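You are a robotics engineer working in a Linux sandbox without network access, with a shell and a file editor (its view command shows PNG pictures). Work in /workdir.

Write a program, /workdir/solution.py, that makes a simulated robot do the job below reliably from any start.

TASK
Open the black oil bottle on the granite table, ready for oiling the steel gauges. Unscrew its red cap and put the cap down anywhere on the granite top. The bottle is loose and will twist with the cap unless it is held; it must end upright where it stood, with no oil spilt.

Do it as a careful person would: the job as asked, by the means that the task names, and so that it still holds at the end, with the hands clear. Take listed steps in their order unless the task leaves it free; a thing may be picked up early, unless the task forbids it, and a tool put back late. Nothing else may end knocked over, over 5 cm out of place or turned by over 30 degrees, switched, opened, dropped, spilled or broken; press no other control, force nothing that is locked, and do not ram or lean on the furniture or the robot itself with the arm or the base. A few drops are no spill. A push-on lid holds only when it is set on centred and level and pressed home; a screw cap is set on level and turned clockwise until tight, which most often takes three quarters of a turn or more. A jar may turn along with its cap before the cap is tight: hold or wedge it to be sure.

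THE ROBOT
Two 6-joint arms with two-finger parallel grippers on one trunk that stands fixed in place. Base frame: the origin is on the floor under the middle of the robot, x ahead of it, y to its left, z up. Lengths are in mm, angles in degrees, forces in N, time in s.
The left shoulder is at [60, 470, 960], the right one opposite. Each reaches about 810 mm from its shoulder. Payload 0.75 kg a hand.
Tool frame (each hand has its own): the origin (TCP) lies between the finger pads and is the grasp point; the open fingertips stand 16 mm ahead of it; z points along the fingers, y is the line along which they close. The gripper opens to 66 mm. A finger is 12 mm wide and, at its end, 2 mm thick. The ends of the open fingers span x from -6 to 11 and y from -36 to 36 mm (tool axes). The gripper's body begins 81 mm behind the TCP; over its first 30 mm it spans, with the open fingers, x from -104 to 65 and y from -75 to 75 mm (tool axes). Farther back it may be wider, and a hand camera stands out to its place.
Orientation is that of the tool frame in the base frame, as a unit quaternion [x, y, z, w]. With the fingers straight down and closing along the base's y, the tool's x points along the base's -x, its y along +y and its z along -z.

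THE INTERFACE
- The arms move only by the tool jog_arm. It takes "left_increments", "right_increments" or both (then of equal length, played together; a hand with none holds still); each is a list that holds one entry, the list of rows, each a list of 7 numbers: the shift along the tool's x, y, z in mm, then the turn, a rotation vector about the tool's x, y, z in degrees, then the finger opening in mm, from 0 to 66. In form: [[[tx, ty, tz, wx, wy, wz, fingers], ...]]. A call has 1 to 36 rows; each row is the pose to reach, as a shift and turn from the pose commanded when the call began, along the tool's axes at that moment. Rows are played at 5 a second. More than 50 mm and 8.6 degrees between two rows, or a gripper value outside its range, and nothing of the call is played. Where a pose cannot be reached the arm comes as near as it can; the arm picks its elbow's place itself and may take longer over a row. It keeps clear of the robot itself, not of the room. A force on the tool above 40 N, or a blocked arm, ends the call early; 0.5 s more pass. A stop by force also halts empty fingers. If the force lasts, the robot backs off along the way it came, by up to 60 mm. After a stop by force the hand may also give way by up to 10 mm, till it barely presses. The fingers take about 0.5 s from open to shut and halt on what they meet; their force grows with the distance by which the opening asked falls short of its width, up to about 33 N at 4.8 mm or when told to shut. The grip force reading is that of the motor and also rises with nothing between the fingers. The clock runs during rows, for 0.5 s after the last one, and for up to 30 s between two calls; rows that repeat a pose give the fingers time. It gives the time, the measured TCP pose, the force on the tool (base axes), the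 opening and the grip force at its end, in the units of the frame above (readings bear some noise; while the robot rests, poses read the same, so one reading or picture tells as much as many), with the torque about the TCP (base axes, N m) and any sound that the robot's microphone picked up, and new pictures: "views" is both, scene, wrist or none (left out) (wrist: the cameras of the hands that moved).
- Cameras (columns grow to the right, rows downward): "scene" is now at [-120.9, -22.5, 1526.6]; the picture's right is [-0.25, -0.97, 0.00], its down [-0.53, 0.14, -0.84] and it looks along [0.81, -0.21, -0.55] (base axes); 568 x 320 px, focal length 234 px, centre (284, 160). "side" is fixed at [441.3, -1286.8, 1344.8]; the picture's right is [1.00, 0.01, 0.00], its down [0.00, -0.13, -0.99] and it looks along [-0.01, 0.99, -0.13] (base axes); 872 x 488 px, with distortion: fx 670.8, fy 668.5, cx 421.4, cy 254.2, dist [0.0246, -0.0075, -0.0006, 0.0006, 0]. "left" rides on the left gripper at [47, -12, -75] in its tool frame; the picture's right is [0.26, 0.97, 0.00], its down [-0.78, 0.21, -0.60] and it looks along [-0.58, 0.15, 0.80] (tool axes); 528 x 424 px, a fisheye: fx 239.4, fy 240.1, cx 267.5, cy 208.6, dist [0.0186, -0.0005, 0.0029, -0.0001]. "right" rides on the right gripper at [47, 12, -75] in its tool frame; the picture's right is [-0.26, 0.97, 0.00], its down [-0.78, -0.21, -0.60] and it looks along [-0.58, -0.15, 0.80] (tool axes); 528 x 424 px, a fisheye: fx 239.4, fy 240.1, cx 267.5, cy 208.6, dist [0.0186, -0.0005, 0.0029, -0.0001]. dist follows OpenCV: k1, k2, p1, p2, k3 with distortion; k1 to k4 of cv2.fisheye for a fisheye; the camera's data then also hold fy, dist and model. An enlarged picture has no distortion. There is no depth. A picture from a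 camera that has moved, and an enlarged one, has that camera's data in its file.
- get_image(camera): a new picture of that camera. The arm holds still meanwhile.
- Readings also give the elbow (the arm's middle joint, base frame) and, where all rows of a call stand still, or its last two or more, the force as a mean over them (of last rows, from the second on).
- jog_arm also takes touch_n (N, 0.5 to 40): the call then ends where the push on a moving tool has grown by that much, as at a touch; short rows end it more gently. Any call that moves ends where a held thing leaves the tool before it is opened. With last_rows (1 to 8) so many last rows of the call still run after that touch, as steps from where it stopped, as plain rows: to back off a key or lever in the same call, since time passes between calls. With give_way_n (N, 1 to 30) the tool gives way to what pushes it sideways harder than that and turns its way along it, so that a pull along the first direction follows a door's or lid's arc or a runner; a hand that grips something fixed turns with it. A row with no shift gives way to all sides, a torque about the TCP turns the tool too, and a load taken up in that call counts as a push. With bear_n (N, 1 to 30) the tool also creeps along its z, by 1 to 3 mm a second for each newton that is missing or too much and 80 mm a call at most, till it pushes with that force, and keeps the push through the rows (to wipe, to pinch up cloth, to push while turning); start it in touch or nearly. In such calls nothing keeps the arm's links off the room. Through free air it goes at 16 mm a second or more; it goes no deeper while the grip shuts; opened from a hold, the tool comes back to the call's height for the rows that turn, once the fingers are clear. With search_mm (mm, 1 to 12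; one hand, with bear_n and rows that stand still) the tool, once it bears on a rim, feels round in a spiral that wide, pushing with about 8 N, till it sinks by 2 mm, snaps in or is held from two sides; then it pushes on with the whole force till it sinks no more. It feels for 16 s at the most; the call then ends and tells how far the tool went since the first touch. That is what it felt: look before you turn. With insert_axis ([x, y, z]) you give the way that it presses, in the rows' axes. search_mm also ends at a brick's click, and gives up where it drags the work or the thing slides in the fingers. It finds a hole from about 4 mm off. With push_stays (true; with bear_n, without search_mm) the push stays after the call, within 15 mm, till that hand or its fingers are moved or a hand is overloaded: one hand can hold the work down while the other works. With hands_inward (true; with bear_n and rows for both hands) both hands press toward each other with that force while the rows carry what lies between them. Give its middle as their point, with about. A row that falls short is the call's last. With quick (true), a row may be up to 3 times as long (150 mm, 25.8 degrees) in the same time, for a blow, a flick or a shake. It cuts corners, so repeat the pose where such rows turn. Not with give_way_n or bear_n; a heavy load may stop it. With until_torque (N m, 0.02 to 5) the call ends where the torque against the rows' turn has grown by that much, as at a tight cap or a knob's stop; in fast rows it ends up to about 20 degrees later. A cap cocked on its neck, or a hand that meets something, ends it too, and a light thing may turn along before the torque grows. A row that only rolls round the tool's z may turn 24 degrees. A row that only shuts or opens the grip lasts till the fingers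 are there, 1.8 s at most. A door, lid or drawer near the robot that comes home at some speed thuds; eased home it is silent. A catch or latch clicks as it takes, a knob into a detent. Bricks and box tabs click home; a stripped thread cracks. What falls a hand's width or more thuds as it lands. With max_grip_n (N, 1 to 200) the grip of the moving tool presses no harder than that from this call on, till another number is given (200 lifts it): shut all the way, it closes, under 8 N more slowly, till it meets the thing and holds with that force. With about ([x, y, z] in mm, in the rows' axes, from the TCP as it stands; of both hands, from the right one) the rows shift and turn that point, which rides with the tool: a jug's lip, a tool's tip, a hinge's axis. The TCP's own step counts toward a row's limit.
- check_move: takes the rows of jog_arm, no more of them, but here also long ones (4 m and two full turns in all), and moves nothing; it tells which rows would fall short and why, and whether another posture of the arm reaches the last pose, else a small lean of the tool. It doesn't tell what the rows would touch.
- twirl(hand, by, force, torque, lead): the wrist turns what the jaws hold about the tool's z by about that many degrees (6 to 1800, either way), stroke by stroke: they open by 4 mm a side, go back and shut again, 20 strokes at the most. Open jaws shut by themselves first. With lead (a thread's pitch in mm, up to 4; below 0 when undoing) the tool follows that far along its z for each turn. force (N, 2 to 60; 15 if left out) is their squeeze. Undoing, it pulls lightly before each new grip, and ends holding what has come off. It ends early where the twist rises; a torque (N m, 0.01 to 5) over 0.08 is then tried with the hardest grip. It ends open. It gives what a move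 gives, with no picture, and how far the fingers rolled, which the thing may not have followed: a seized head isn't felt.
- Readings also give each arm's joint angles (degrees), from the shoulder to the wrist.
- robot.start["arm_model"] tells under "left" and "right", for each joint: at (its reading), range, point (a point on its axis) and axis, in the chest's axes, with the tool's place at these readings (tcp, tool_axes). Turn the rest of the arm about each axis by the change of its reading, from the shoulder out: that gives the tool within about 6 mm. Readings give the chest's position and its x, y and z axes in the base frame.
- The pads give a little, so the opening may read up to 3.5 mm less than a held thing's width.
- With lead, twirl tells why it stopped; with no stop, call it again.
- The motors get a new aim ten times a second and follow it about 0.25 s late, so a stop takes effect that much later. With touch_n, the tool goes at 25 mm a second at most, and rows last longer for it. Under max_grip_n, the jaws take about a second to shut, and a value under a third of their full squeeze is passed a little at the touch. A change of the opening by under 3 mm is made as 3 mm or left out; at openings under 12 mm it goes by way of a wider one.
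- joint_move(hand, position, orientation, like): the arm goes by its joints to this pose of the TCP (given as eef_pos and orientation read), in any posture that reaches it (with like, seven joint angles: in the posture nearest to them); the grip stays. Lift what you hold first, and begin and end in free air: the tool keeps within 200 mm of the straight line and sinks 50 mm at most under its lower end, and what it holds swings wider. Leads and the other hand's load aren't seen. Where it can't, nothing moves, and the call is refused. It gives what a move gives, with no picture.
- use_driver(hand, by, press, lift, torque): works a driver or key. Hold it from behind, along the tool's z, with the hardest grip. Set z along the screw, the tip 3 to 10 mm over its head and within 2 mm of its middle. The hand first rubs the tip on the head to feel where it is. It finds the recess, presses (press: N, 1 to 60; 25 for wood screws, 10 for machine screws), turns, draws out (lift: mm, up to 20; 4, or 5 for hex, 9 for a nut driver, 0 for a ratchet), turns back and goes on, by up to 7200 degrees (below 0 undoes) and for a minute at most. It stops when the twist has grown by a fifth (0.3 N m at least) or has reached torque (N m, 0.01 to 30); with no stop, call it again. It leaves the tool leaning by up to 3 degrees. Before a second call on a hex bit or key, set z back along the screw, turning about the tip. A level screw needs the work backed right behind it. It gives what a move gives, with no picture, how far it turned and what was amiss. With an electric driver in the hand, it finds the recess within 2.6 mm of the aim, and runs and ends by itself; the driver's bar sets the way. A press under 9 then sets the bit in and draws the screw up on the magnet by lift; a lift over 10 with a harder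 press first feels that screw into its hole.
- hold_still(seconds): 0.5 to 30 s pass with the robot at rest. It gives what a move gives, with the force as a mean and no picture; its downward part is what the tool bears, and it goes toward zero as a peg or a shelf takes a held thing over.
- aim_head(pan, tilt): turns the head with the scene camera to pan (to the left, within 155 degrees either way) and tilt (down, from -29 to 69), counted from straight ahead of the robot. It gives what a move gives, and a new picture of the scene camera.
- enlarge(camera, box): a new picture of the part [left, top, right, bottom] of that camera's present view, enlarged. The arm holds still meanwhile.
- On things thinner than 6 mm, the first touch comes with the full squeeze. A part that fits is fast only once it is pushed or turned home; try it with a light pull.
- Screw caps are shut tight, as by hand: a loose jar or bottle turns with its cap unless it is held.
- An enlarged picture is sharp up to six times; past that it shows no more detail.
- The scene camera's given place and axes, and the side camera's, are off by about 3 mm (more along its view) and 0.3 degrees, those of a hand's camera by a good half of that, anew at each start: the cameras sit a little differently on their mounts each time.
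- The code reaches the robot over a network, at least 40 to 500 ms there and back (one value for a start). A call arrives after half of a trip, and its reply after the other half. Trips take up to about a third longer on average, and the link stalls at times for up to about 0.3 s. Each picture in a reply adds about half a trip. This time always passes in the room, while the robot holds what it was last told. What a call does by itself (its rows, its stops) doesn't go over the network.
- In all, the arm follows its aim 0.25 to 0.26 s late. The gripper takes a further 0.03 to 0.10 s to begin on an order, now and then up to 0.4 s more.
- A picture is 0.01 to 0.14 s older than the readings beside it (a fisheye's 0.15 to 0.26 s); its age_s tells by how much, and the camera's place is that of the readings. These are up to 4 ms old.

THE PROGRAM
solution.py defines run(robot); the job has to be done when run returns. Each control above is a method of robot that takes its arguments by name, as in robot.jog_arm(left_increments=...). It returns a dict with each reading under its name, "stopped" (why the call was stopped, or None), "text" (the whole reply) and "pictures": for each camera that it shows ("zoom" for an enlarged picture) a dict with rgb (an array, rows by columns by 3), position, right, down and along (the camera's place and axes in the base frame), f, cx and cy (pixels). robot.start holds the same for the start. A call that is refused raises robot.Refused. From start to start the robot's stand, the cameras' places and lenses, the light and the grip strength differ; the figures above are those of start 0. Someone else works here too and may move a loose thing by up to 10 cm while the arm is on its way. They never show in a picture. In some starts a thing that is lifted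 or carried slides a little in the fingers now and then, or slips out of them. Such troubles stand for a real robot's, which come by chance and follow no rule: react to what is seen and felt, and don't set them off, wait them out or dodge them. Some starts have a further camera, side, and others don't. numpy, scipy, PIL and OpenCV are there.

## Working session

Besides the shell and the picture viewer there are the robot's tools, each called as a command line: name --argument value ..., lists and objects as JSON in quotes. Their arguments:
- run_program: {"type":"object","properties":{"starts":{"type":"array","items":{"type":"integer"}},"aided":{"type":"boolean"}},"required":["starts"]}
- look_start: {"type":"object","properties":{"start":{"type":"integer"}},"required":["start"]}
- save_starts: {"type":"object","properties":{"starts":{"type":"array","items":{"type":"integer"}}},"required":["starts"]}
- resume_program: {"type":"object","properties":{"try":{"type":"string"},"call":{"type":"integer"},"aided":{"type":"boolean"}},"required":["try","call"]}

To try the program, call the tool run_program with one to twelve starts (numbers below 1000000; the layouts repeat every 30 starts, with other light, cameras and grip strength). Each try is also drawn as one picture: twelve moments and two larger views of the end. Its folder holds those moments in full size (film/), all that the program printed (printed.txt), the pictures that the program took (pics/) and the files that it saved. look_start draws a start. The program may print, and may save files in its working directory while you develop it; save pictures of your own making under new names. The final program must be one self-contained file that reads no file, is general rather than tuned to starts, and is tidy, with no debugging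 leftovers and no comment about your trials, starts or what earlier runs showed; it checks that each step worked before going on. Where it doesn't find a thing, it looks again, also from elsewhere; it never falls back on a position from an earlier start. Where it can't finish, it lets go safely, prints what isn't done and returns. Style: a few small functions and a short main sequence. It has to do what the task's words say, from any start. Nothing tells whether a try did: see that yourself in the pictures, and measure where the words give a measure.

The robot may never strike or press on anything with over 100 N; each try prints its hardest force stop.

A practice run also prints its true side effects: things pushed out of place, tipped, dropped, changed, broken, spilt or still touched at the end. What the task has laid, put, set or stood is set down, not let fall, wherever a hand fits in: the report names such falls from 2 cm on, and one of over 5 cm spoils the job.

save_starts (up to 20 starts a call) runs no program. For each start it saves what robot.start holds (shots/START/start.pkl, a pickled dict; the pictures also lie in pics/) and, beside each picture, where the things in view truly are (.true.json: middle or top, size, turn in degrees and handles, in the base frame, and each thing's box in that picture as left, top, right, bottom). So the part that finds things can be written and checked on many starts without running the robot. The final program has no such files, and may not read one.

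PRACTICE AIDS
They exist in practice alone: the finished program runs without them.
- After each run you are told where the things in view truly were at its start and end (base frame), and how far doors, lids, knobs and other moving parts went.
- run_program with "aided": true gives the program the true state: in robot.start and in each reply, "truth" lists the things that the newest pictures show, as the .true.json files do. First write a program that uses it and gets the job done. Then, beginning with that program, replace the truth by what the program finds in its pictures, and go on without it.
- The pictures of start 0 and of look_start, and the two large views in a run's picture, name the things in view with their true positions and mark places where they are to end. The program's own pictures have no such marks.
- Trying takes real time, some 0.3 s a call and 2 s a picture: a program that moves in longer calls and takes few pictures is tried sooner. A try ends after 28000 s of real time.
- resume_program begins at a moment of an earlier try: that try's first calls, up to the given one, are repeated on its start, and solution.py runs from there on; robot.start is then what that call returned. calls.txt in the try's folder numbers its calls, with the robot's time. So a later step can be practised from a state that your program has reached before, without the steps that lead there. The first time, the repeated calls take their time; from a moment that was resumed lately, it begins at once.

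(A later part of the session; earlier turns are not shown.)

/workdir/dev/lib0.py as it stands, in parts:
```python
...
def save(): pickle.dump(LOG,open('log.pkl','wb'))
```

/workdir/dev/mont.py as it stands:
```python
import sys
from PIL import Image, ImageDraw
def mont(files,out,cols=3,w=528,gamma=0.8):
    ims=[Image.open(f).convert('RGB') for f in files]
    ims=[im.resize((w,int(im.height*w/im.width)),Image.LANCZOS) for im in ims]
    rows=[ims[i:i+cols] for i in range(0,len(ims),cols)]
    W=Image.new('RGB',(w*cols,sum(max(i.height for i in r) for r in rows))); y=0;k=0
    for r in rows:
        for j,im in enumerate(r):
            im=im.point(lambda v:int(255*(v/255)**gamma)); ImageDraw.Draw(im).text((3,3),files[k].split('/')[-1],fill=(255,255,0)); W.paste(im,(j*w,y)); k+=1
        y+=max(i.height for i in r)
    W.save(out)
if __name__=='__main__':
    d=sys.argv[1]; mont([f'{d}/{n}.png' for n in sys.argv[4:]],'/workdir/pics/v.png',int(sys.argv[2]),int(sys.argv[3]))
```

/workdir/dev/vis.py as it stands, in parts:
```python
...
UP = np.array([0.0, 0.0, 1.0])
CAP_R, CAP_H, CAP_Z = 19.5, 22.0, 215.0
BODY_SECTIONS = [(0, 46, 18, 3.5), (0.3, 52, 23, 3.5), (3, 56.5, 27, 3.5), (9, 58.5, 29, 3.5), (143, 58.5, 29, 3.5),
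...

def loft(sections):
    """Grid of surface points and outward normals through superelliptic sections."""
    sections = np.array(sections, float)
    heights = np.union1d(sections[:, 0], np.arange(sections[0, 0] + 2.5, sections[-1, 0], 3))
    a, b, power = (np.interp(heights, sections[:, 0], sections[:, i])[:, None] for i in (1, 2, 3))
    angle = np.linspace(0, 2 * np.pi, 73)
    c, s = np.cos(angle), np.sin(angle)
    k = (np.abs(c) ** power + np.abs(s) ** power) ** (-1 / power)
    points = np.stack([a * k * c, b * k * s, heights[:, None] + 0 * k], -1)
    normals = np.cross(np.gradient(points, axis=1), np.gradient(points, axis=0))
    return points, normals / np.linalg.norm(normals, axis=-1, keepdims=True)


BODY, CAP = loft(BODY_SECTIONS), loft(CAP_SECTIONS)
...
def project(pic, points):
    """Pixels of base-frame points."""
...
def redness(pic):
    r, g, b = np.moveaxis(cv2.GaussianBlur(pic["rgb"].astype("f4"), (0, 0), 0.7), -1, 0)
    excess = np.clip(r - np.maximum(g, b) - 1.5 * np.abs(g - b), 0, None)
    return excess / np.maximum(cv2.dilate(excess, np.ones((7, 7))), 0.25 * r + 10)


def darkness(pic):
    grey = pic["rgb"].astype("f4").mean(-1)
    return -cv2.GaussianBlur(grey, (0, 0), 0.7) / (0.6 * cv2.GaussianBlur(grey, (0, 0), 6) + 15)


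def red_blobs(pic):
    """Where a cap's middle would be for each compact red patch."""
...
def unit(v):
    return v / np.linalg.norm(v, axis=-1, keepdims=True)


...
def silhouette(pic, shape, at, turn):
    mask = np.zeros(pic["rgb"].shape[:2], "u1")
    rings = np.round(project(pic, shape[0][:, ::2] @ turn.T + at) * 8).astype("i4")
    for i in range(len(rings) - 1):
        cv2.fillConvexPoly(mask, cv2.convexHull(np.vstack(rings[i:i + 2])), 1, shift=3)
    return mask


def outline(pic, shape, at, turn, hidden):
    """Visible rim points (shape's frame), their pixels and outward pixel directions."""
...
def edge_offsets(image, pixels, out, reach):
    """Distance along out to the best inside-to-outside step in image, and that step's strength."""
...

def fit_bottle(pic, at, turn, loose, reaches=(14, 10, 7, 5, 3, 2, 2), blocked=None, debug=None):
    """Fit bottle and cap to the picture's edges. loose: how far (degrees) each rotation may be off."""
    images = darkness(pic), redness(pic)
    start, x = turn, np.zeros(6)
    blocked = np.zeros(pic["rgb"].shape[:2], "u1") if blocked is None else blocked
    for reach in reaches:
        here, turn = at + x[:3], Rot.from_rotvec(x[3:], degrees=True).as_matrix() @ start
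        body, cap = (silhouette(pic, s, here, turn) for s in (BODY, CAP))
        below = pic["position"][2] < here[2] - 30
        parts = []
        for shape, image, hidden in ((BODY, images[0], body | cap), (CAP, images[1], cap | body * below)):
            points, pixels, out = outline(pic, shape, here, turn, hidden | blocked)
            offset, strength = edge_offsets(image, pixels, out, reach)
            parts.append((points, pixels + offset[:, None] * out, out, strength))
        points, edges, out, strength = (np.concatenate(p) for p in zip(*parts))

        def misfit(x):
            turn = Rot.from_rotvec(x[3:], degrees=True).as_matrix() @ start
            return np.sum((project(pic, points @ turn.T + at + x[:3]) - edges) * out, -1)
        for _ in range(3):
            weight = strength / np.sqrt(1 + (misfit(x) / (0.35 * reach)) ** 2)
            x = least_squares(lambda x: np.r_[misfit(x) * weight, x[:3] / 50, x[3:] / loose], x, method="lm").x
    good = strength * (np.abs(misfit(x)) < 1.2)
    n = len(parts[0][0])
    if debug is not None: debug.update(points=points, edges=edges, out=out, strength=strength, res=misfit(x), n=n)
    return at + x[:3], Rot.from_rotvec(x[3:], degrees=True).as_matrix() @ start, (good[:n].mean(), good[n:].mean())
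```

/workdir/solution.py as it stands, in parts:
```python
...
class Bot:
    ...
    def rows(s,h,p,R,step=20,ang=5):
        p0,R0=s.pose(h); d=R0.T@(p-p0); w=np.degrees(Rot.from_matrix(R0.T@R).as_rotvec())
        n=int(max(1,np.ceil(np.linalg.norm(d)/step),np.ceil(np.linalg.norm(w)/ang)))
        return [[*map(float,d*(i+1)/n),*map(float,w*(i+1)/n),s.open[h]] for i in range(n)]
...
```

```bash
cd /workdir/dev; python3 - <<'EOF'
s=open('vis.py').read()
a=s.index('CAP_R, CAP_H'); b=s.index('def loft')
s=s[:a]+'''CAP_R, CAP_H, CAP_Z = 19.5, 22.0, 216.0
BODY_SECTIONS = [(0, 45, 20, 3.7), (0.05, 51, 24.5, 3.7), (2, 57, 27.7, 3.8), (8, 58.7, 28.4, 4.3), (140, 58.7, 28.4, 4.3),
                 (150, 58, 28.2, 4), (160, 54.3, 26.8, 3.8), (170, 45, 24.8, 3.3), (180, 34, 23, 2.9), (190, 23.4, 20.8, 2.2),
                 (197, 18.2, 18, 2), (204, 16.7, 16.7, 2)]
CAP_SECTIONS = [(-10.55, 16, 16, 2), (-10.5, 18.8, 18.8, 2), (-9.5, 19.5, 19.5, 2), (10.2, 19.5, 19.5, 2), (11.7, 18.3, 18.3, 2), (11.75, 16, 16, 2)]


'''+s[b:]
a=s.index('def fit_bottle')
s=s[:a]+'''def fit_bottle(pic, at, turn, loose, rise=0.0, reaches=(14, 10, 7, 5, 3, 2, 2), blocked=None, debug=None, rise_loose=1.0):
    """Fit bottle and cap to the picture's edges. loose: how far (degrees) each rotation may be off."""
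    images = darkness(pic), redness(pic)
    start, x = turn, np.zeros(7)
    slack = np.r_[30, 30, 30, loose, rise_loose]
    blocked = np.zeros(pic["rgb"].shape[:2], "u1") if blocked is None else blocked
    for reach in reaches:
        here, turn = at + x[:3], Rot.from_rotvec(x[3:6], degrees=True).as_matrix() @ start
        top = here + turn[:, 2] * (rise + x[6])
        body, cap = silhouette(pic, BODY, here, turn), silhouette(pic, CAP, top, turn)
        below = pic["position"][2] < here[2] - 30
        parts = []
        for shape, place, image, hidden in ((BODY, here, images[0], body | cap), (CAP, top, images[1], cap | body * below)):
            points, pixels, out = outline(pic, shape, place, turn, hidden | blocked)
            offset, strength = edge_offsets(image, pixels, out, reach)
            parts.append((points, pixels + offset[:, None] * out, out, strength, np.full(len(points), shape is CAP)))
        points, edges, out, strength, on_cap = (np.concatenate(p) for p in zip(*parts))

        def misfit(x):
            turn = Rot.from_rotvec(x[3:6], degrees=True).as_matrix() @ start
            placed = (points + np.outer(on_cap, UP) * (rise + x[6])) @ turn.T + at + x[:3]
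            return np.sum((project(pic, placed) - edges) * out, -1)
        for _ in range(3):
            weight = 0.5 * strength / np.sqrt(1 + (misfit(x) / (0.35 * reach)) ** 2)
            x = least_squares(lambda x: np.r_[misfit(x) * weight, x / slack], x, method="lm").x
    good = strength * (np.abs(misfit(x)) < 1.2)
    if debug is not None: debug.update(points=points, edges=edges, out=out, strength=strength, res=misfit(x), n=(~on_cap).sum())
    score = [float(good[m].sum() / max(m.sum(), 10)) for m in (~on_cap, on_cap)]
    return at + x[:3], Rot.from_rotvec(x[3:6], degrees=True).as_matrix() @ start, rise + x[6], score
'''
open('vis.py','w').write(s)
EOF
cat > e3.py <<'EOF'
np.set_printoptions(precision=1,suppress=True,linewidth=200)
import pickle
def frame(az,tilt):
    return Rot.from_euler('ZY',[az,90+tilt],degrees=True).as_matrix()
def rz(a): return Rot.from_euler('z',a,degrees=True).as_matrix()
def rv(R): return Rot.from_matrix(R).as_rotvec(degrees=True)
def att(R): return np.degrees([np.arctan2(-R[0,1],R[1,1]),-np.arcsin(R[2,2]),np.arcsin(R[2,1])])
LOG=[]
class World: pass
W=World()
def call(name,**k):
    o=getattr(W.robot,name)(**k)
    if 'left_eef_pos' in o: W.last=o
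    if o.get('stopped'): print('STOPPED',name,o['stopped'])
    LOG.append((name,k,{a:b for a,b in o.items() if a!='pictures'})); return o
def truth(tag):
    o=call('get_image',camera='scene'); T={t['name']:t for t in o.get('truth',[])}
    print('   TRUTH',tag,[(n[:3],T[n]['centre'],T[n]['yaw'],T[n]['tilt']) for n in('slideway oil bottle','lid') if n in T])
class Hand:
    def __init__(s,name):
        s.name=name; s.open=66; s.shift=np.zeros(3); s.twist=np.eye(3)
    def read(s):
        return np.array(W.last[s.name+'_eef_pos'],float),Rot.from_quat(W.last[s.name+'_orientation']).as_matrix()
    def pose(s):
        p,R=s.read(); return p+R@s.shift,R@s.twist
    def toread(s,p,R):
        R=R@s.twist.T; return p-R@s.shift,R
    def show(s,tag=''):
        o=W.last;h=s.name;p,R=s.pose()
        print(tag,h[0],len(LOG),p,att(R),'F',o[h+'_contact_force'],'T',o[h+'_wrist_torque'],'op',o[h+'_opening'],o[h+'_grasp_force'],'q',o[h+'_joint angles'])
    def path(s,poses,**k):
        p0,R0=s.read(); rows=[]
        for p,R in poses:
            p,R=s.toread(p,R); rows.append([*map(float,R0.T@(p-p0)),*map(float,rv(R0.T@R)),s.open])
        return call('jog_arm',**{s.name+'_increments':[rows]},**k)
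    def line(s,p,R,step=15,**k):
        p0,R0=s.pose(); w=rv(R@R0.T); n=int(max(1,np.ceil(np.linalg.norm(p-p0)/step),np.ceil(np.linalg.norm(w)/4)))
        return s.path([(p0+(p-p0)*u,Rot.from_rotvec(w*u,degrees=True).as_matrix()@R0) for u in np.arange(1,n+1)/n],**k)
    def settle(s,p,R,tol=1.5,n=6):
        for i in range(n):
            p0,R0=s.pose()
            if np.linalg.norm(p-p0)<tol and np.linalg.norm(rv(R@R0.T))<1.5: break
            s.line(p,R)
    def swing(s,pivot,by,up=0,**k):
        p0,R0=s.pose(); n=int(np.ceil(abs(by)/4))
        return s.path([(pivot+rz(by*u)@(p0-pivot)+UP*up*u,rz(by*u)@R0) for u in np.arange(1,n+1)/n],**k)
    def grip(s,v,**k):
        s.open=v; return call('jog_arm',**{s.name+'_increments':[[[0,0,0,0,0,0,v]]*2]},**k)
    def go(s,p,R,like):
        p,R=s.toread(p,R)
        call('joint_move',hand=s.name,position=p.tolist(),orientation=Rot.from_matrix(R).as_quat().tolist(),like=like)
    def look(s,first=False):
        pic=call('get_image',camera=s.name)['pictures'][s.name]
        p,R=s.read(); pt,Rt=s.pose(); A=R@Rt.T
        at,turn=p+A@(W.cap-pt),A@rz(W.yaw)
        if first:
            g=min(red_blobs(pic),key=lambda v:np.linalg.norm(v-at)); at=pic['position']+unit(g-pic['position'])*np.linalg.norm(at-pic['position'])
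        at,turn,rise,sc=fit_bottle(pic,at,turn,np.array([4,4,4.]) if first else np.array([2,2,2.]),W.rise,rise_loose=1 if s.name==W.turner else .01)
        A=rz(W.yaw)@turn.T; pn=W.cap+A@(p-at)
        s.shift=R.T@(pn-p); s.twist=R.T@A@R
        if s.name==W.turner: W.rise=rise
        print('  look',s.name[0],len(LOG),'shift',s.shift,'twist',rv(s.twist),'rise %.2f'%rise,np.round(sc,2).tolist(),'tcp-cap',pn-W.cap,att(A@R))
def run(robot):
    W.robot=robot; W.last=robot.start; W.rise=0; W.turner='left'
    b={t['name']:t for t in robot.start['truth']}['slideway oil bottle']['centre']; W.cap=np.array([b[0],b[1],1096.]); W.yaw=0
    H,T=Hand('right'),Hand('left')
    try:
        call('aim_head',pan=0,tilt=35)
        R=frame(0,5); g=W.cap+[-30,0,-118]
        H.go(g-R[:,2]*130+UP*20,R,[66,50,0,60,-92,65,100]); H.show(); H.look(True)
        for d in (110,70,60,60,30,0):
            H.settle(g-R[:,2]*d,R); H.look()
        H.show('in'); truth('in')
        H.grip(0); H.show('shut'); H.look(); truth('held')
        a0,a1=-70,-25; R=frame(a0,28)
        T.go(W.cap-frame(-45,28)[:,2]*100+UP*10,frame(-45,28),[40,20,0,60,10,35,-10]); T.show(); T.look(True)
        for d in (70,40):
            T.settle(W.cap-R[:,2]*d,R); T.look()
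        for k in range(12):
            for j in range(3):
                T.settle(W.cap+UP*W.rise,R); T.look()
                if np.linalg.norm(T.pose()[0]-W.cap-UP*W.rise)<2.5: break
            T.show('at')
            if k==0: call('get_image',camera='side')
            T.grip(0); T.show('shut')
            T.swing(W.cap,a1-a0); T.show('swung'); H.show('   '); T.look(); truth(k)
            if k==0: call('get_image',camera='side')
            T.grip(66); T.swing(W.cap,a0-att(T.pose()[1])[0]); T.look()
    finally: pickle.dump(LOG,open('log.pkl','wb'))
EOF
cat vis.py e3.py > ../solution.py
```

```text
(no output)
```

run_program --starts '[0]' --aided true

```text
start 0: the program ran to its end; ended at 181 s after 157 calls; force stops 0; side effects: way oil is still touched; picture: runs/005_start0/film.png
truly, at the start (base frame, mm): slideway oil bottle middle [530.0, 50.0, 991.0], turned 0.0 degrees; lid middle [530.0, 50.0, 1095.0], turned 0.0 degrees; try square middle [600.0, -280.0, 884.0], turned -90.0 degrees; sponge middle [400.0, -130.0, 896.0]
truly, at the end (base frame, mm): slideway oil bottle middle [531.0, 47.0, 992.0], turned -6.0 degrees; lid middle [531.0, 49.0, 1099.0], turned 164.0 degrees; sponge middle [400.0, -130.0, 896.0]; setup block middle [820.0, -52.0, 892.0], turned -87.0 degrees; drive shaft middle [650.0, 350.0, 891.0], turned -80.0 degrees; try square middle [600.0, -280.0, 884.0], turned -90.0 degrees; setup block middle [820.0, -159.0, 892.0], turned -92.0 degrees; vee block middle [800.0, 308.0, 900.0], turned -91.0 degrees
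7.5] twist [ 0.7 -4.4 -7.6] rise 3.10 [0.61, 0.11] tcp-cap [-36.5   5.3  17. ] [-27.9  26.2  -1.7]
   TRUTH 9 [('sli', [535.0, 46.0, 992.0], -1.0, 1), ('lid', [538.0, 45.0, 1100.0], 77.0, 6)]
  look l 138 shift [ -4.6  13.1 -21.8] twist [-0.3 -4.5 -7.2] rise 3.43 [1.0, 0.99] tcp-cap [-0.6 -0.1  0.9] [-69.   28.1  -0. ]
  look l 140 shift [ -4.9  13.3 -21.8] twist [-0.3 -4.5 -7.4] rise 3.35 [0.99, 0.94] tcp-cap [ 0.3 -0.8  3.2] [-69.9  28.   -0.1]
at l 140 [ 530.3   49.2 1099.2] [-69.9  28.   -0.1] F [-17.3, 9.9, -5.9] T [-0.1, -0.28, 0.31] op 66.0 0.0 q [34.7, 28.1, 0.0, 63.3, 43.0, 45.4, -61.3]
shut l 141 [ 531.8   49.7 1099.7] [-69.9  27.9  -0.2] F [-6.9, 5.0, -0.3] T [0.11, -0.11, 0.01] op 36.0 33.0 q [34.5, 28.2, 0.0, 63.1, 43.2, 45.6, -61.4]
swung l 142 [ 523.6   46.5 1117.1] [-26.1  26.4  -0.9] F [-14.9, 12.4, 2.3] T [-0.23, -0.11, -0.2] op 36.0 32.9 q [48.9, 25.8, 0.0, 64.4, -32.6, 37.2, 32.5]
    r 142 [503.5  46.5 976.9] [0.2 4.8 0.1] F [4.1, 0.0, 2.6] T [0.0, 0.08, -0.08] op 54.6 33.1 q [65.8, 56.7, 0.0, 49.3, -93.6, 62.7, 106.0]
  look l 143 shift [ 11.6   7.5 -40.2] twist [ 0.9 -3.8 -7.1] rise 3.18 [0.61, 0.11] tcp-cap [-30.1   4.   15.9] [-27.3  27.1  -1.2]
   TRUTH 10 [('sli', [534.0, 47.0, 992.0], -1.0, 1), ('lid', [537.0, 46.0, 1100.0], 122.0, 5)]
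  look l 147 shift [ -5.1  12.7 -21.4] twist [ 0.1 -4.3 -6.7] rise 3.40 [0.98, 1.0] tcp-cap [-0.3  0.2  4.9] [-69.3  28.3  -0. ]
  look l 150 shift [ -4.9  13.  -21.9] twist [ 0.1 -4.3 -6.7] rise 3.41 [0.98, 0.96] tcp-cap [0.4 0.2 4.8] [-70.4  27.5  -0.1]
at l 150 [ 530.4   50.2 1100.8] [-70.4  27.5  -0.1] F [0.1, -0.3, 4.4] T [0.13, 0.08, -0.13] op 66.0 0.0 q [34.5, 27.8, 0.0, 63.7, 44.1, 45.3, -61.9]
shut l 151 [ 531.    50.9 1100.7] [-70.5  27.6  -0.1] F [-10.6, 6.6, 0.3] T [-0.17, -0.17, 0.17] op 36.3 32.7 q [34.3, 27.9, 0.0, 63.7, 44.3, 45.3, -62.1]
swung l 152 [ 522.4   45.9 1118.2] [-26.4  25.7  -1.3] F [-13.0, 10.2, 5.3] T [-0.38, -0.17, -0.26] op 36.3 32.9 q [49.0, 25.5, 0.0, 65.1, -33.5, 36.3, 34.3]
    r 152 [504.1  45.9 976.9] [0.2 4.8 0.4] F [2.7, -0.2, 2.0] T [0.09, 0.14, 0.02] op 54.6 33.8 q [65.8, 56.7, 0.0, 49.3, -93.6, 62.7, 106.3]
  look l 153 shift [ 13.6   5.8 -49.1] twist [ 1.5 -4.3 -7.2] rise 3.28 [0.63, 0.09] tcp-cap [-39.5   6.   19.3] [-27.4  25.7  -2.4]
   TRUTH 11 [('sli', [534.0, 46.0, 992.0], -1.0, 1), ('lid', [537.0, 46.0, 1100.0], 168.0, 4)]
  look l 157 shift [ -5.4  14.2 -20.1] twist [-2.3 -2.4 -8.1] rise 3.72 [0.92, 1.0] tcp-cap [0.9 1.4 0.5] [-65.8  29.9  -0.3]
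```

```bash
cd /workdir/runs/005_start0; head -34 printed.txt | cut -c1-210; grep TRUTH printed.txt; ls pics | grep -v json | tr '\n' ' ' | cut -c1-900
```

```text
 r 2 [370.7  46.5 999.9] [-0.3  5.7 -1.2] F [-5.5, -22.3, 2.1] T [-0.1, -0.02, -0.42] op 66.0 0.1 q [77.8, 44.4, 0.0, 67.7, -89.1, 77.1, 110.1]
  look r 3 shift [  4.3 -15.9   9. ] twist [ 2.8  0.3 -0.2] rise -0.00 [1.0, 0.76] tcp-cap [-150.8  -19.5 -100.9] [-3.1  5.9 -1.8]
  look r 10 shift [  4.  -14.1   9.3] twist [ 3.9  0.4 -0.1] rise -0.00 [0.92, 0.75] tcp-cap [-139.7    0.4 -115.3] [-1.   5.3 -0.9]
  look r 14 shift [  0.  -15.2  10.1] twist [ 4.1  0.5 -0. ] rise -0.00 [0.9, 0.79] tcp-cap [ -98.    -0.1 -108.9] [ 0.1  5.  -0. ]
  look r 16 shift [ -2.1 -15.7  10.7] twist [ 3.8  0.8 -0. ] rise 0.00 [0.95, 0.83] tcp-cap [ -89.8   -0.7 -109.6] [0.2 5.3 0.2]
  look r 18 shift [ -2.7 -16.   10.6] twist [3.7 0.8 0. ] rise 0.00 [0.99, 0.82] tcp-cap [ -89.4   -0.2 -111.8] [0.4 5.2 0. ]
  look r 25 shift [ -0.  -16.2  10.9] twist [3.5 0.4 0. ] rise -0.00 [0.95, 0.95] tcp-cap [ -59.5   -0.8 -121.9] [ 0.1  4.5 -0.7]
  look r 32 shift [ -2.3 -16.5  11. ] twist [3.1 0.8 0. ] rise 0.00 [0.83, 0.0] tcp-cap [ -29.    -0.6 -117.3] [0.2 5.2 0.1]
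in r 32 [501.   49.4 978.7] [0.2 5.2 0.1] F [-3.4, -6.6, 2.5] T [0.03, 0.15, 0.12] op 66.0 0.1 q [66.3, 56.7, 0.0, 49.2, -93.2, 62.8, 105.9]
   TRUTH in [('sli', [530.0, 50.0, 991.0], 0.0, 0), ('lid', [530.0, 50.0, 1095.0], 0.0, 0)]
shut r 34 [501.1  49.4 979.5] [0.2 5.  0.1] F [-5.5, -11.2, 1.9] T [0.0, -0.24, 0.09] op 54.6 32.8 q [66.3, 56.7, 0.0, 49.2, -93.5, 62.8, 106.1]
  look r 35 shift [  0.2 -16.2   9.3] twist [2.8 0.6 0.1] rise 0.00 [0.82, 0.0] tcp-cap [ -30.8   -0.5 -118.9] [0.6 4.8 0.3]
   TRUTH held [('sli', [530.0, 50.0, 992.0], 0.0, 0), ('lid', [530.0, 50.0, 1096.0], 0.0, 0)]
 l 37 [ 471.   107.8 1131.5] [-45.2  30.6  -0.1] F [12.3, -10.6, 4.8] T [0.31, 0.28, -0.05] op 66.0 0.1 q [39.6, 3.4, 0.0, 90.9, 10.7, 26.8, -12.3]
  look l 38 shift [-5.2 14.2 -9.3] twist [ 1.5 -0.7 -8.2] rise 1.09 [0.9, 1.0] tcp-cap [-52.7  71.7  44.7] [-42.3  29.8  -7.9]
  look l 42 shift [-10.7  16.3 -18.4] twist [ 0.9 -3.5 -5.9] rise 1.34 [0.97, 1.0] tcp-cap [-21.1  63.1  42.5] [-71.2  25.1   2.3]
  look l 45 shift [ -8.6  14.6 -17.3] twist [ 0.6 -4.  -6.6] rise 0.97 [0.98, 1.0] tcp-cap [-14.1  32.2  15.5] [-69.3  27.6  -0.2]
  look l 47 shift [ -7.6  14.9 -18.4] twist [ 0.8 -4.5 -6.6] rise 0.45 [0.98, 0.94] tcp-cap [1.  1.4 0.9] [-70.1  27.4  -0.1]
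at l 47 [ 531.    51.4 1096.9] [-70.1  27.4  -0.1] F [-15.5, 11.2, -3.9] T [-0.02, 0.14, -0.13] op 66.0 0.0 q [34.5, 26.4, 0.0, 67.0, 44.7, 43.1, -62.9]
shut l 49 [ 531.6   50.3 1097.5] [-70.2  27.4   0.1] F [-11.9, 7.5, -0.6] T [-0.01, -0.33, 0.3] op 36.6 32.8 q [34.6, 26.6, 0.0, 66.5, 44.2, 43.2, -62.5]
swung l 50 [ 525.3   49.  1115.3] [-26.7  25.4   0.2] F [-12.6, 12.2, 4.3] T [-0.06, -0.18, -0.35] op 36.0 31.7 q [49.3, 24.9, 0.0, 66.9, -36.5, 36.1, 35.9]
    r 50 [501.4  49.3 977.9] [0.6 4.8 0.4] F [3.4, 1.8, 2.4] T [-0.03, 0.09, 0.17] op 54.6 32.5 q [66.1, 56.8, 0.0, 49.0, -93.6, 62.6, 106.0]
  look l 51 shift [ 11.4   3.7 -45.2] twist [ 2.  -3.8 -6.1] rise 0.17 [0.58, 0.11] tcp-cap [-38.5   5.5  15.1] [-28.   26.1   0. ]
   TRUTH 0 [('sli', [532.0, 50.0, 992.0], 0.0, 1), ('lid', [534.0, 50.0, 1097.0], 41.0, 1)]
  look l 56 shift [ -6.2  14.9 -19.1] twist [-1.8 -2.1 -7.7] rise 1.09 [0.75, 0.93] tcp-cap [ 0.1  2.6 -1.1] [-65.7  29.8  -0.1]
  look l 58 shift [ -7.3  15.2 -20.7] twist [-3.5 -2.7 -8.1] rise 1.15 [0.94, 0.91] tcp-cap [0.  0.9 3.5] [-68.3  27.3   0.7]
  look l 60 shift [ -7.7  14.6 -20.4] twist [-4.1 -3.5 -8.4] rise 1.07 [0.97, 0.98] tcp-cap [-0.5 -0.8  1.6] [-69.3  26.8  -0. ]
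at l 60 [ 529.5   49.2 1097.6] [-69.3  26.8  -0. ] F [-16.4, 9.5, -4.0] T [-0.07, -0.23, 0.3] op 66.0 0.2 q [33.5, 28.1, 0.0, 64.8, 49.5, 47.1, -68.2]
shut l 61 [ 531.    50.  1097.6] [-69.4  26.9  -0.3] F [-11.2, 7.8, 0.2] T [-0.14, 0.15, -0.18] op 36.6 33.1 q [33.2, 28.4, 0.0, 64.3, 49.6, 47.5, -68.2]
swung l 62 [ 524.7   48.2 1115.6] [-25.8  25.   -0.6] F [-12.3, 11.9, 3.5] T [-0.32, -0.2, -0.25] op 36.3 33.0 q [47.9, 23.7, 0.0, 69.5, -31.4, 30.5, 30.6]
    r 62 [502.4  47.7 977.5] [0.4 4.8 0.8] F [2.2, 1.5, 2.3] T [0.12, -0.18, 0.08] op 55.5 33.3 q [65.9, 56.7, 0.0, 49.1, -93.6, 62.6, 106.5]
  look l 63 shift [  6.8   6.  -39.7] twist [-3.3 -3.3 -8.7] rise 0.87 [0.6, 0.1] tcp-cap [-29.8   4.3  15.4] [-26.2  25.3  -1.2]
   TRUTH 1 [('sli', [533.0, 47.0, 992.0], -5.0, 1), ('lid', [535.0, 48.0, 1097.0], 80.0, 1)]
  look l 67 shift [ -7.9  13.  -21. ] twist [-4.2 -4.1 -8.1] rise 1.37 [0.98, 1.0] tcp-cap [-3.   2.2  2.4] [-69.1  26.2  -0.3]
   TRUTH in [('sli', [530.0, 50.0, 991.0], 0.0, 0), ('lid', [530.0, 50.0, 1095.0], 0.0, 0)]
   TRUTH held [('sli', [530.0, 50.0, 992.0], 0.0, 0), ('lid', [530.0, 50.0, 1096.0], 0.0, 0)]
   TRUTH 0 [('sli', [532.0, 50.0, 992.0], 0.0, 1), ('lid', [534.0, 50.0, 1097.0], 41.0, 1)]
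   TRUTH 1 [('sli', [533.0, 47.0, 992.0], -5.0, 1), ('lid', [535.0, 48.0, 1097.0], 80.0, 1)]
   TRUTH 2 [('sli', [534.0, 47.0, 993.0], -4.0, 2), ('lid', [536.0, 48.0, 1098.0], 124.0, 2)]
   TRUTH 3 [('sli', [535.0, 47.0, 993.0], -4.0, 2), ('lid', [538.0, 48.0, 1099.0], 169.0, 2)]
   TRUTH 4 [('sli', [534.0, 47.0, 993.0], -3.0, 2), ('lid', [537.0, 48.0, 1099.0], -146.0, 2)]
   TRUTH 5 [('sli', [535.0, 47.0, 993.0], -2.0, 1), ('lid', [538.0, 47.0, 1099.0], -102.0, 1)]
   TRUTH 6 [('sli', [534.0, 46.0, 992.0], -2.0, 1), ('lid', [537.0, 46.0, 1100.0], -57.0, 4)]
   TRUTH 7 [('sli', [535.0, 46.0, 992.0], -2.0, 1), ('lid', [537.0, 45.0, 1100.0], -13.0, 5)]
   TRUTH 8 [('sli', [535.0, 46.0, 992.0], -2.0, 1), ('lid', [538.0, 45.0, 1100.0], 32.0, 4)]
   TRUTH 9 [('sli', [535.0, 46.0, 992.0], -1.0, 1), ('lid', [538.0, 45.0, 1100.0], 77.0, 6)]
   TRUTH 10 [('sli', [534.0, 47.0, 992.0], -1.0, 1), ('lid', [537.0, 46.0, 1100.0], 122.0, 5)]
   TRUTH 11 [('sli', [534.0, 46.0, 992.0], -1.0, 1), ('lid', [537.0, 46.0, 1100.0], 168.0, 4)]
000_left.png 000_right.png 000_scene.png 000_side.png 001_scene.png 003_right.png 011_right.png 016_right.png 018_right.png 020_right.png 028_right.png 036_right.png 037_scene.png 039_right.png 040_scene.png 042_left.png 047_left.png 050_left.png 053_left.png 054_side.png 058_left.png 059_scene.png 060_side.png 063_left.png 066_left.png 068_left.png 072_left.png 073_scene.png 076_left.png 079_left.png 082_left.png 084_scene.png 087_left.png 090_left.png 094_left.png 095_scene.png 098_left.png 101_left.png 104_left.png 106_scene.png 109_left.png 112_left.png 115_left.png 116_scene.png 119_left.png 121_left.png 125_left.png 126_scene.png 129_left.png 131_left.png 135_left.png 136_scene.png 139_left.png 140_left.png 144_left.png 145_scene.png 148_left.png 150_left.png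 154_left.png 155_scene.png 158_left.png 160_left.png 164_left.png 165_scene.png 168_left.png 171_left.png 175_left.png 176_s
```

```bash
cd /workdir; python3 - <<'EOF'
from PIL import Image
d='runs/005_start0/pics/'
for n in('054_side','060_side'):
    Image.open(d+n+'.png').crop((300,190,560,420)).save(d+'c'+n+'.png')
EOF
python3 dev/mont.py runs/005_start0/pics 3 528 039_right 053_left 058_left 164_left c054_side c060_side
```

```text
(no output)
```

View /workdir/pics/v.png

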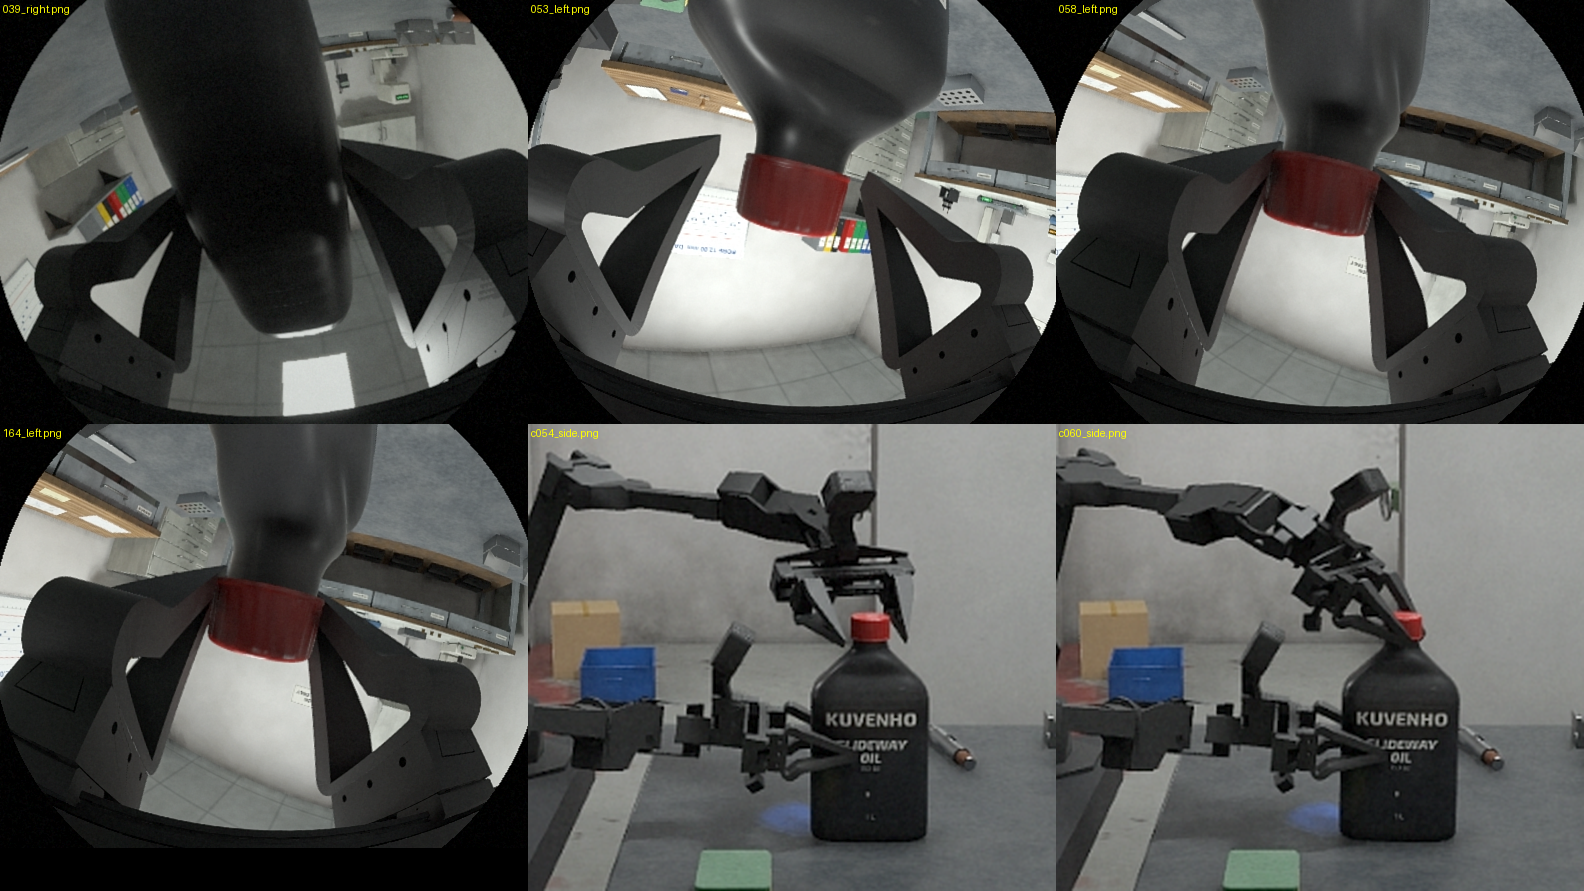

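```bash
cd /workdir/dev; python3 - <<'EOF'
s=open('e3.py').read()
s=s[:s.index('def run(robot)')]
s=s.replace("        print('  look'","        LOG.append(('look',s.name,dict(W.last,pictures=None),pn,A@R,sc))\n        print('  look'")
s+='''def run(robot):
    W.robot=robot; W.last=robot.start; W.rise=0; W.turner='none'
    LOG.append(('model',robot.start['arm_model']))
    b={t['name']:t for t in robot.start['truth']}['slideway oil bottle']['centre']; W.cap=np.array([b[0],b[1],1096.]); W.yaw=0
    try:
        for name,sg in(('left',-1),('right',1)):
            T=Hand(name); mid=sg*45
            T.go(W.cap-frame(mid,28)[:,2]*150+UP*10,frame(mid,28),[40,20,0,60,10,35,-10]); T.look(True)
            for az,d in ((45,100),(45,70),(55,70),(65,70),(72,70),(65,70),(55,70),(45,70),(35,70),(25,70),(15,70),(25,70),(35,70),(45,70),(45,90),(45,150)):
                R=frame(sg*az,28); T.line(W.cap-R[:,2]*d,R); T.look(True)
            R=frame(sg*45,28); T.line(W.cap-R[:,2]*330,R)
        truth('end')
    finally: pickle.dump(LOG,open('log.pkl','wb'))
'''
open('e4.py','w').write(s)
EOF
cat vis.py e4.py > ../solution.py
```

```text
(no output)
```

run_program --starts '[0,2,6]' --aided true

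```text
start 0: the program ran to its end; ended at 68 s after 71 calls; force stops 0; side effects: none; picture: runs/006_start0/film.png
truly, at the start (base frame, mm): slideway oil bottle middle [530.0, 50.0, 991.0], turned 0.0 degrees; lid middle [530.0, 50.0, 1095.0], turned 0.0 degrees; try square middle [600.0, -280.0, 884.0], turned -90.0 degrees; sponge middle [400.0, -130.0, 896.0]
truly, at the end (base frame, mm): slideway oil bottle middle [530.0, 50.0, 991.0], turned 0.0 degrees; lid middle [530.0, 50.0, 1095.0], turned 0.0 degrees; sponge middle [400.0, -130.0, 896.0]
cap [-46.2  44.3  37.4] [-45.6  26.3  -0.5]
  look l 49 shift [-0.8 16.7 -8.1] twist [ 0.9 -0.8 -8.1] rise 0.00 [0.82, 1.0] tcp-cap [-56.4  56.7  44.9] [-45.3  27.2  -0.2]
  look l 52 shift [ 0.5 13.8 -7.5] twist [ 1.  -1.4 -8.5] rise 0.00 [0.87, 1.0] tcp-cap [-94.9  91.5  71.1] [-44.8  27.1  -0.5]
  look r 56 shift [ 4.7 -8.7  0.2] twist [0.2 2.  1.2] rise 0.00 [0.91, 1.0] tcp-cap [ -89.4 -103.6   65.9] [44.  31.7  0.9]
  look r 59 shift [ 5.1 -9.1  2.1] twist [1.  1.7 1.5] rise 0.00 [0.82, 1.0] tcp-cap [-61.  -61.6  45.5] [44.2 27.4 -0.2]
  look r 62 shift [ 4.8 -9.8  1.6] twist [0.7 1.6 1.3] rise 0.00 [0.79, 1.0] tcp-cap [-44.8 -42.5  36.5] [45.6 27.5 -0. ]
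  look r 65 shift [ 3.5 -6.7 -0.1] twist [-0.3  0.9  1.2] rise 0.00 [0.89, 1.0] tcp-cap [-37.  -48.2  34.3] [55.5 27.6  0.2]
  look r 68 shift [ 2.1 -4.4 -3. ] twist [-0.9 -0.1  0.8] rise 0.00 [0.97, 1.0] tcp-cap [-28.8 -57.9  35.8] [65.9 26.9  0.2]
  look r 71 shift [ 1.2 -4.4 -4. ] twist [-1.2 -0.7  0.8] rise 0.00 [0.91, 1.0] tcp-cap [-19.3 -58.3  33.2] [72.3 27.2  0.2]
  look r 74 shift [ 4.1 -5.4 -3.9] twist [-1.8 -0.8  0.6] rise 0.00 [1.0, 1.0] tcp-cap [-19.6 -52.8   6.2] [65.9 29.8  0.8]
  look r 77 shift [ 4.2 -6.6 -0.1] twist [-0.5  0.7  1.5] rise 0.00 [0.91, 1.0] tcp-cap [-31.9 -49.3  32.3] [53.4 29.7  0.3]
  look r 80 shift [ 5.5 -9.6  2.3] twist [0.6 1.6 1.4] rise 0.00 [0.82, 1.0] tcp-cap [-41.7 -45.   31.6] [43.8 28.8 -1. ]
  look r 83 shift [  4.4 -11.9   4.3] twist [1.7 2.3 1.8] rise 0.00 [0.77, 1.0] tcp-cap [-50.7 -40.7  46.7] [34.5 27.4  0.3]
  look r 86 shift [  2.9 -12.7   5.7] twist [2.1 2.5 1.5] rise 0.00 [0.65, 1.0] tcp-cap [-55.3 -26.1  40.6] [24.4 27.6 -0.3]
  look r 89 shift [  3.1 -12.5   6.4] twist [2.3 2.9 1.2] rise 0.00 [0.7, 1.0] tcp-cap [-58.8 -16.1  33.7] [14.8 28.2 -0.3]
  look r 92 shift [  3.7 -11.8   4.2] twist [3.7 1.9 1.1] rise 0.00 [0.56, 1.0] tcp-cap [-55.7 -18.7  11.9] [23.2 28.4 -1.8]
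  look r 95 shift [  4.6 -11.6   3.9] twist [2.  1.4 1.6] rise 0.00 [0.77, 1.0] tcp-cap [-50.  -37.2  32.4] [36.8 27.5  1.3]
  look r 98 shift [ 4.8 -9.5  2. ] twist [0.9 1.5 1.3] rise 0.00 [0.84, 1.0] tcp-cap [-47.3 -43.1  32.5] [46.1 28.4  0.7]
  look r 101 shift [ 4.8 -9.1  1.8] twist [0.8 1.6 1.5] rise 0.00 [0.79, 1.0] tcp-cap [-53.9 -57.7  42.1] [45.  27.9  0.4]
  look r 104 shift [ 4.7 -7.1  2.7] twist [1.2 1.6 1.6] rise 0.00 [0.86, 1.0] tcp-cap [-94.5 -91.5  75.3] [44.6 27.2 -0.4]
   TRUTH end [('sli', [530.0, 50.0, 991.0], 0.0, 0), ('lid', [530.0, 50.0, 1095.0], 0.0, 0)]

start 2: the program ran to its end; ended at 68 s after 71 calls; force stops 0; side effects: none; picture: runs/006_start2/film.png
truly, at the start (base frame, mm): slideway oil bottle middle [580.0, 0.0, 991.0], turned 0.0 degrees; sponge middle [450.0, -180.0, 896.0]; try square middle [650.0, -330.0, 884.0], turned -90.0 degrees
truly, at the end (base frame, mm): slideway oil bottle middle [580.0, 0.0, 991.0], turned 0.0 degrees; lid middle [580.0, 0.0, 1095.0], turned 0.0 degrees; sponge middle [450.0, -180.0, 896.0]
9]
  look l 49 shift [ 3.9  2.  -0.7] twist [-0.8  1.2 -4.1] rise 0.00 [0.79, 1.0] tcp-cap [-54.9  57.5  43.5] [-44.5  27.4  -0.5]
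  look l 52 shift [ 4.   0.2 -0.5] twist [-0.9  1.  -4.2] rise 0.00 [0.8, 1.0] tcp-cap [-95.6  91.5  73. ] [-45.2  27.4   0.2]
  look r 56 shift [-1.5 -8.9  0.1] twist [-0.2  2.   5.8] rise 0.00 [0.78, 1.0] tcp-cap [ -86.7 -101.5   70.9] [42.1 31.6  5. ]
  look r 59 shift [  2.1 -12.9   3.2] twist [-0.1  0.8  6.6] rise 0.00 [0.84, 1.0] tcp-cap [-59.2 -62.7  41.6] [44.7 26.8  0.9]
  look r 62 shift [  2.2 -13.3   3.7] twist [-0.3  0.8  6.4] rise 0.00 [0.8, 1.0] tcp-cap [-41.2 -43.2  33.5] [45.3 27.6 -0.1]
  look r 65 shift [ -0.8 -11.7   0.8] twist [-0.8 -0.4  5.9] rise 0.00 [0.91, 1.0] tcp-cap [-39.1 -48.9  37.5] [55.4 26.9 -0.6]
  look r 68 shift [-4.2 -9.7 -3.4] twist [-1.  -1.7  5.6] rise 0.00 [0.96, 1.0] tcp-cap [-28.7 -56.4  37.9] [65.4 26.6  0.3]
  look r 71 shift [-4.2 -8.4 -6.4] twist [-1.3 -2.6  5. ] rise 0.00 [0.95, 1.0] tcp-cap [-19.8 -61.2  33.9] [72.7 27.2 -0.2]
  look r 74 shift [ -3.2 -10.   -4.8] twist [-2.3 -2.2  5.2] rise 0.00 [1.0, 1.0] tcp-cap [-17.3 -52.7  11.2] [66.1 29.9  1.3]
  look r 77 shift [ -0.9 -11.4   1. ] twist [-1.5 -0.2  6.3] rise 0.00 [0.92, 1.0] tcp-cap [-34.4 -50.1  29.6] [53.8 30.1  0.6]
  look r 80 shift [  2.4 -13.5   4.2] twist [-0.5  1.   6.6] rise 0.00 [0.84, 1.0] tcp-cap [-40.  -44.4  28.2] [43.7 29.1 -0.5]
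  look r 83 shift [  4.3 -15.7   7.6] twist [0.4 2.  6.6] rise 0.00 [0.77, 1.0] tcp-cap [-50.1 -36.3  30. ] [33.9 29.  -0.4]
  look r 86 shift [  4.3 -17.3  10.5] twist [1.  3.2 6.2] rise 0.00 [0.73, 1.0] tcp-cap [-56.6 -29.2  50.7] [24.7 27.3  0. ]
  look r 89 shift [  4.3 -17.2  12.1] twist [0.8 3.9 5.5] rise 0.00 [0.76, 1.0] tcp-cap [-57.5 -16.2  33.6] [15.6 28.7 -0.8]
  look r 92 shift [  4.6 -17.    9.1] twist [2.7 2.1 6. ] rise 0.00 [0.63, 1.0] tcp-cap [-55.8 -20.1  13.5] [22.7 27.5 -1.2]
  look r 95 shift [  2.9 -15.9   7. ] twist [0.9 1.4 6.4] rise 0.00 [0.83, 1.0] tcp-cap [-51.7 -35.8  34.6] [36.5 27.6  1.2]
  look r 98 shift [  0.4 -13.4   3.9] twist [0.  0.7 6.2] rise 0.00 [0.8, 1.0] tcp-cap [-46.2 -43.6  39.1] [46.1 27.1  0.5]
  look r 101 shift [  1.1 -12.7   4. ] twist [-0.2  0.8  6.5] rise 0.00 [0.79, 1.0] tcp-cap [-55.4 -56.4  42.3] [45.5 27.8  0.6]
  look r 104 shift [  1.9 -10.3   4.6] twist [-0.3  0.9  6.4] rise 0.00 [0.85, 1.0] tcp-cap [-97.2 -93.7  72.2] [44.5 27.7 -0.3]
   TRUTH end [('sli', [580.0, 0.0, 991.0], 0.0, 0), ('lid', [580.0, 0.0, 1095.0], 0.0, 0)]

start 6: the program ran to its end; ended at 54 s after 71 calls; force stops 0; side effects: none; picture: runs/006_start6/film.png
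truly, at the start (base frame, mm): slideway oil bottle middle [530.0, 50.0, 991.0], turned 0.0 degrees; try square middle [600.0, -280.0, 884.0], turned -90.0 degrees; sponge middle [400.0, -130.0, 896.0]
truly, at the end (base frame, mm): slideway oil bottle middle [530.0, 50.0, 991.0], turned 0.0 degrees; lid middle [530.0, 50.0, 1095.0], turned 0.0 degrees; sponge middle [400.0, -130.0, 896.0]
0] tcp-cap [-41.3  46.2  33. ] [-44.9  28.5   0.1]
  look l 49 shift [  0.3 -10.1   3.3] twist [-1.2 -0.6  1.3] rise 0.00 [0.82, 1.0] tcp-cap [-53.2  56.5  42.2] [-45.2  27.8  -0.8]
  look l 52 shift [  0.6 -10.7   2. ] twist [-1.1 -1.1  1.4] rise 0.00 [0.83, 1.0] tcp-cap [-96.   94.6  74.9] [-45.7  27.2  -0.2]
  look r 56 shift [ 9.3 -5.1  2.7] twist [1.2 1.5 0.5] rise 0.00 [0.9, 1.0] tcp-cap [ -91.7 -101.5   60.3] [43.4 31.  -0.2]
  look r 59 shift [ 8.1 -3.4  2.9] twist [1.3 1.4 0.3] rise 0.00 [0.84, 1.0] tcp-cap [-63.5 -59.   47.4] [44.9 28.  -0.3]
  look r 62 shift [ 7.2 -4.2  1.3] twist [0.9 1.  0.1] rise 0.00 [0.81, 1.0] tcp-cap [-45.7 -41.4  37.2] [46.1 27.2 -0.1]
  look r 65 shift [ 7.1 -2.2  3.9] twist [0.8 0.8 0.4] rise 0.00 [0.9, 1.0] tcp-cap [-34.6 -47.9  31.3] [54.5 27.7  0.1]
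  look r 68 shift [ 7.  -0.5  3.1] twist [0.3 0.5 0.3] rise 0.00 [0.97, 1.0] tcp-cap [-27.1 -55.9  33.3] [65.3 27.9  0.4]
  look r 71 shift [ 6.6 -1.7  0.8] twist [-0.3  0.2  0.3] rise 0.00 [0.96, 1.0] tcp-cap [-18.8 -60.5  34.7] [72.7 27.5  0.2]
  look r 74 shift [ 8.2 -2.2  1.7] twist [-1.1 -0.1  0.2] rise 0.00 [1.0, 1.0] tcp-cap [-17.3 -52.3   8.9] [66.3 29.4  1.2]
  look r 77 shift [ 8.8 -3.7  5.2] twist [-0.4  1.   0.5] rise 0.00 [0.92, 1.0] tcp-cap [-34.9 -49.2  30.9] [53.9 29.2 -0. ]
  look r 80 shift [ 8.1 -4.6  5.3] twist [0.5 1.1 0.5] rise 0.00 [0.83, 1.0] tcp-cap [-42.2 -44.8  33.2] [44.  28.1 -0.7]
  look r 83 shift [ 7.2 -5.8  6.6] twist [1.1 1.2 0.4] rise 0.00 [0.81, 1.0] tcp-cap [-53.1 -40.2  49.9] [34.6 26.4 -0.1]
  look r 86 shift [ 4.9 -5.4  6. ] twist [ 1.3  1.1 -0.2] rise 0.00 [0.64, 1.0] tcp-cap [-56.6 -25.5  39.5] [25.3 27.7 -0.5]
  look r 89 shift [ 3.9 -5.8  5.6] twist [ 1.2  1.1 -0. ] rise 0.00 [0.73, 1.0] tcp-cap [-59.9 -16.8  33.5] [15.1 27.9  0.5]
  look r 92 shift [ 5.4 -3.7  5.4] twist [ 3.6  0.7 -0.1] rise 0.00 [0.56, 1.0] tcp-cap [-54.7 -17.8  10.1] [22.4 28.9 -2.5]
  look r 95 shift [ 6.7 -5.2  5.9] twist [2.  0.4 0.4] rise 0.00 [0.81, 1.0] tcp-cap [-49.4 -35.7  31.3] [36.2 27.8  1.5]
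  look r 98 shift [ 8.4 -2.4  5.6] twist [1.6 1.  0.2] rise 0.00 [0.84, 1.0] tcp-cap [-45.8 -44.3  32.3] [45.7 28.8 -0.1]
  look r 101 shift [ 8.2 -2.8  6.7] twist [1.1 1.  0.4] rise 0.00 [0.83, 1.0] tcp-cap [-54.1 -57.7  43.5] [45.5 27.8  0.6]
  look r 104 shift [ 8.5 -2.3  7.1] twist [1.1 1.1 0.3] rise 0.00 [0.89, 1.0] tcp-cap [-93.7 -92.3  74.5] [45.  27.1  0.1]
   TRUTH end [('sli', [530.0, 50.0, 991.0], 0.0, 0), ('lid', [530.0, 50.0, 1095.0], 0.0, 0)]
```

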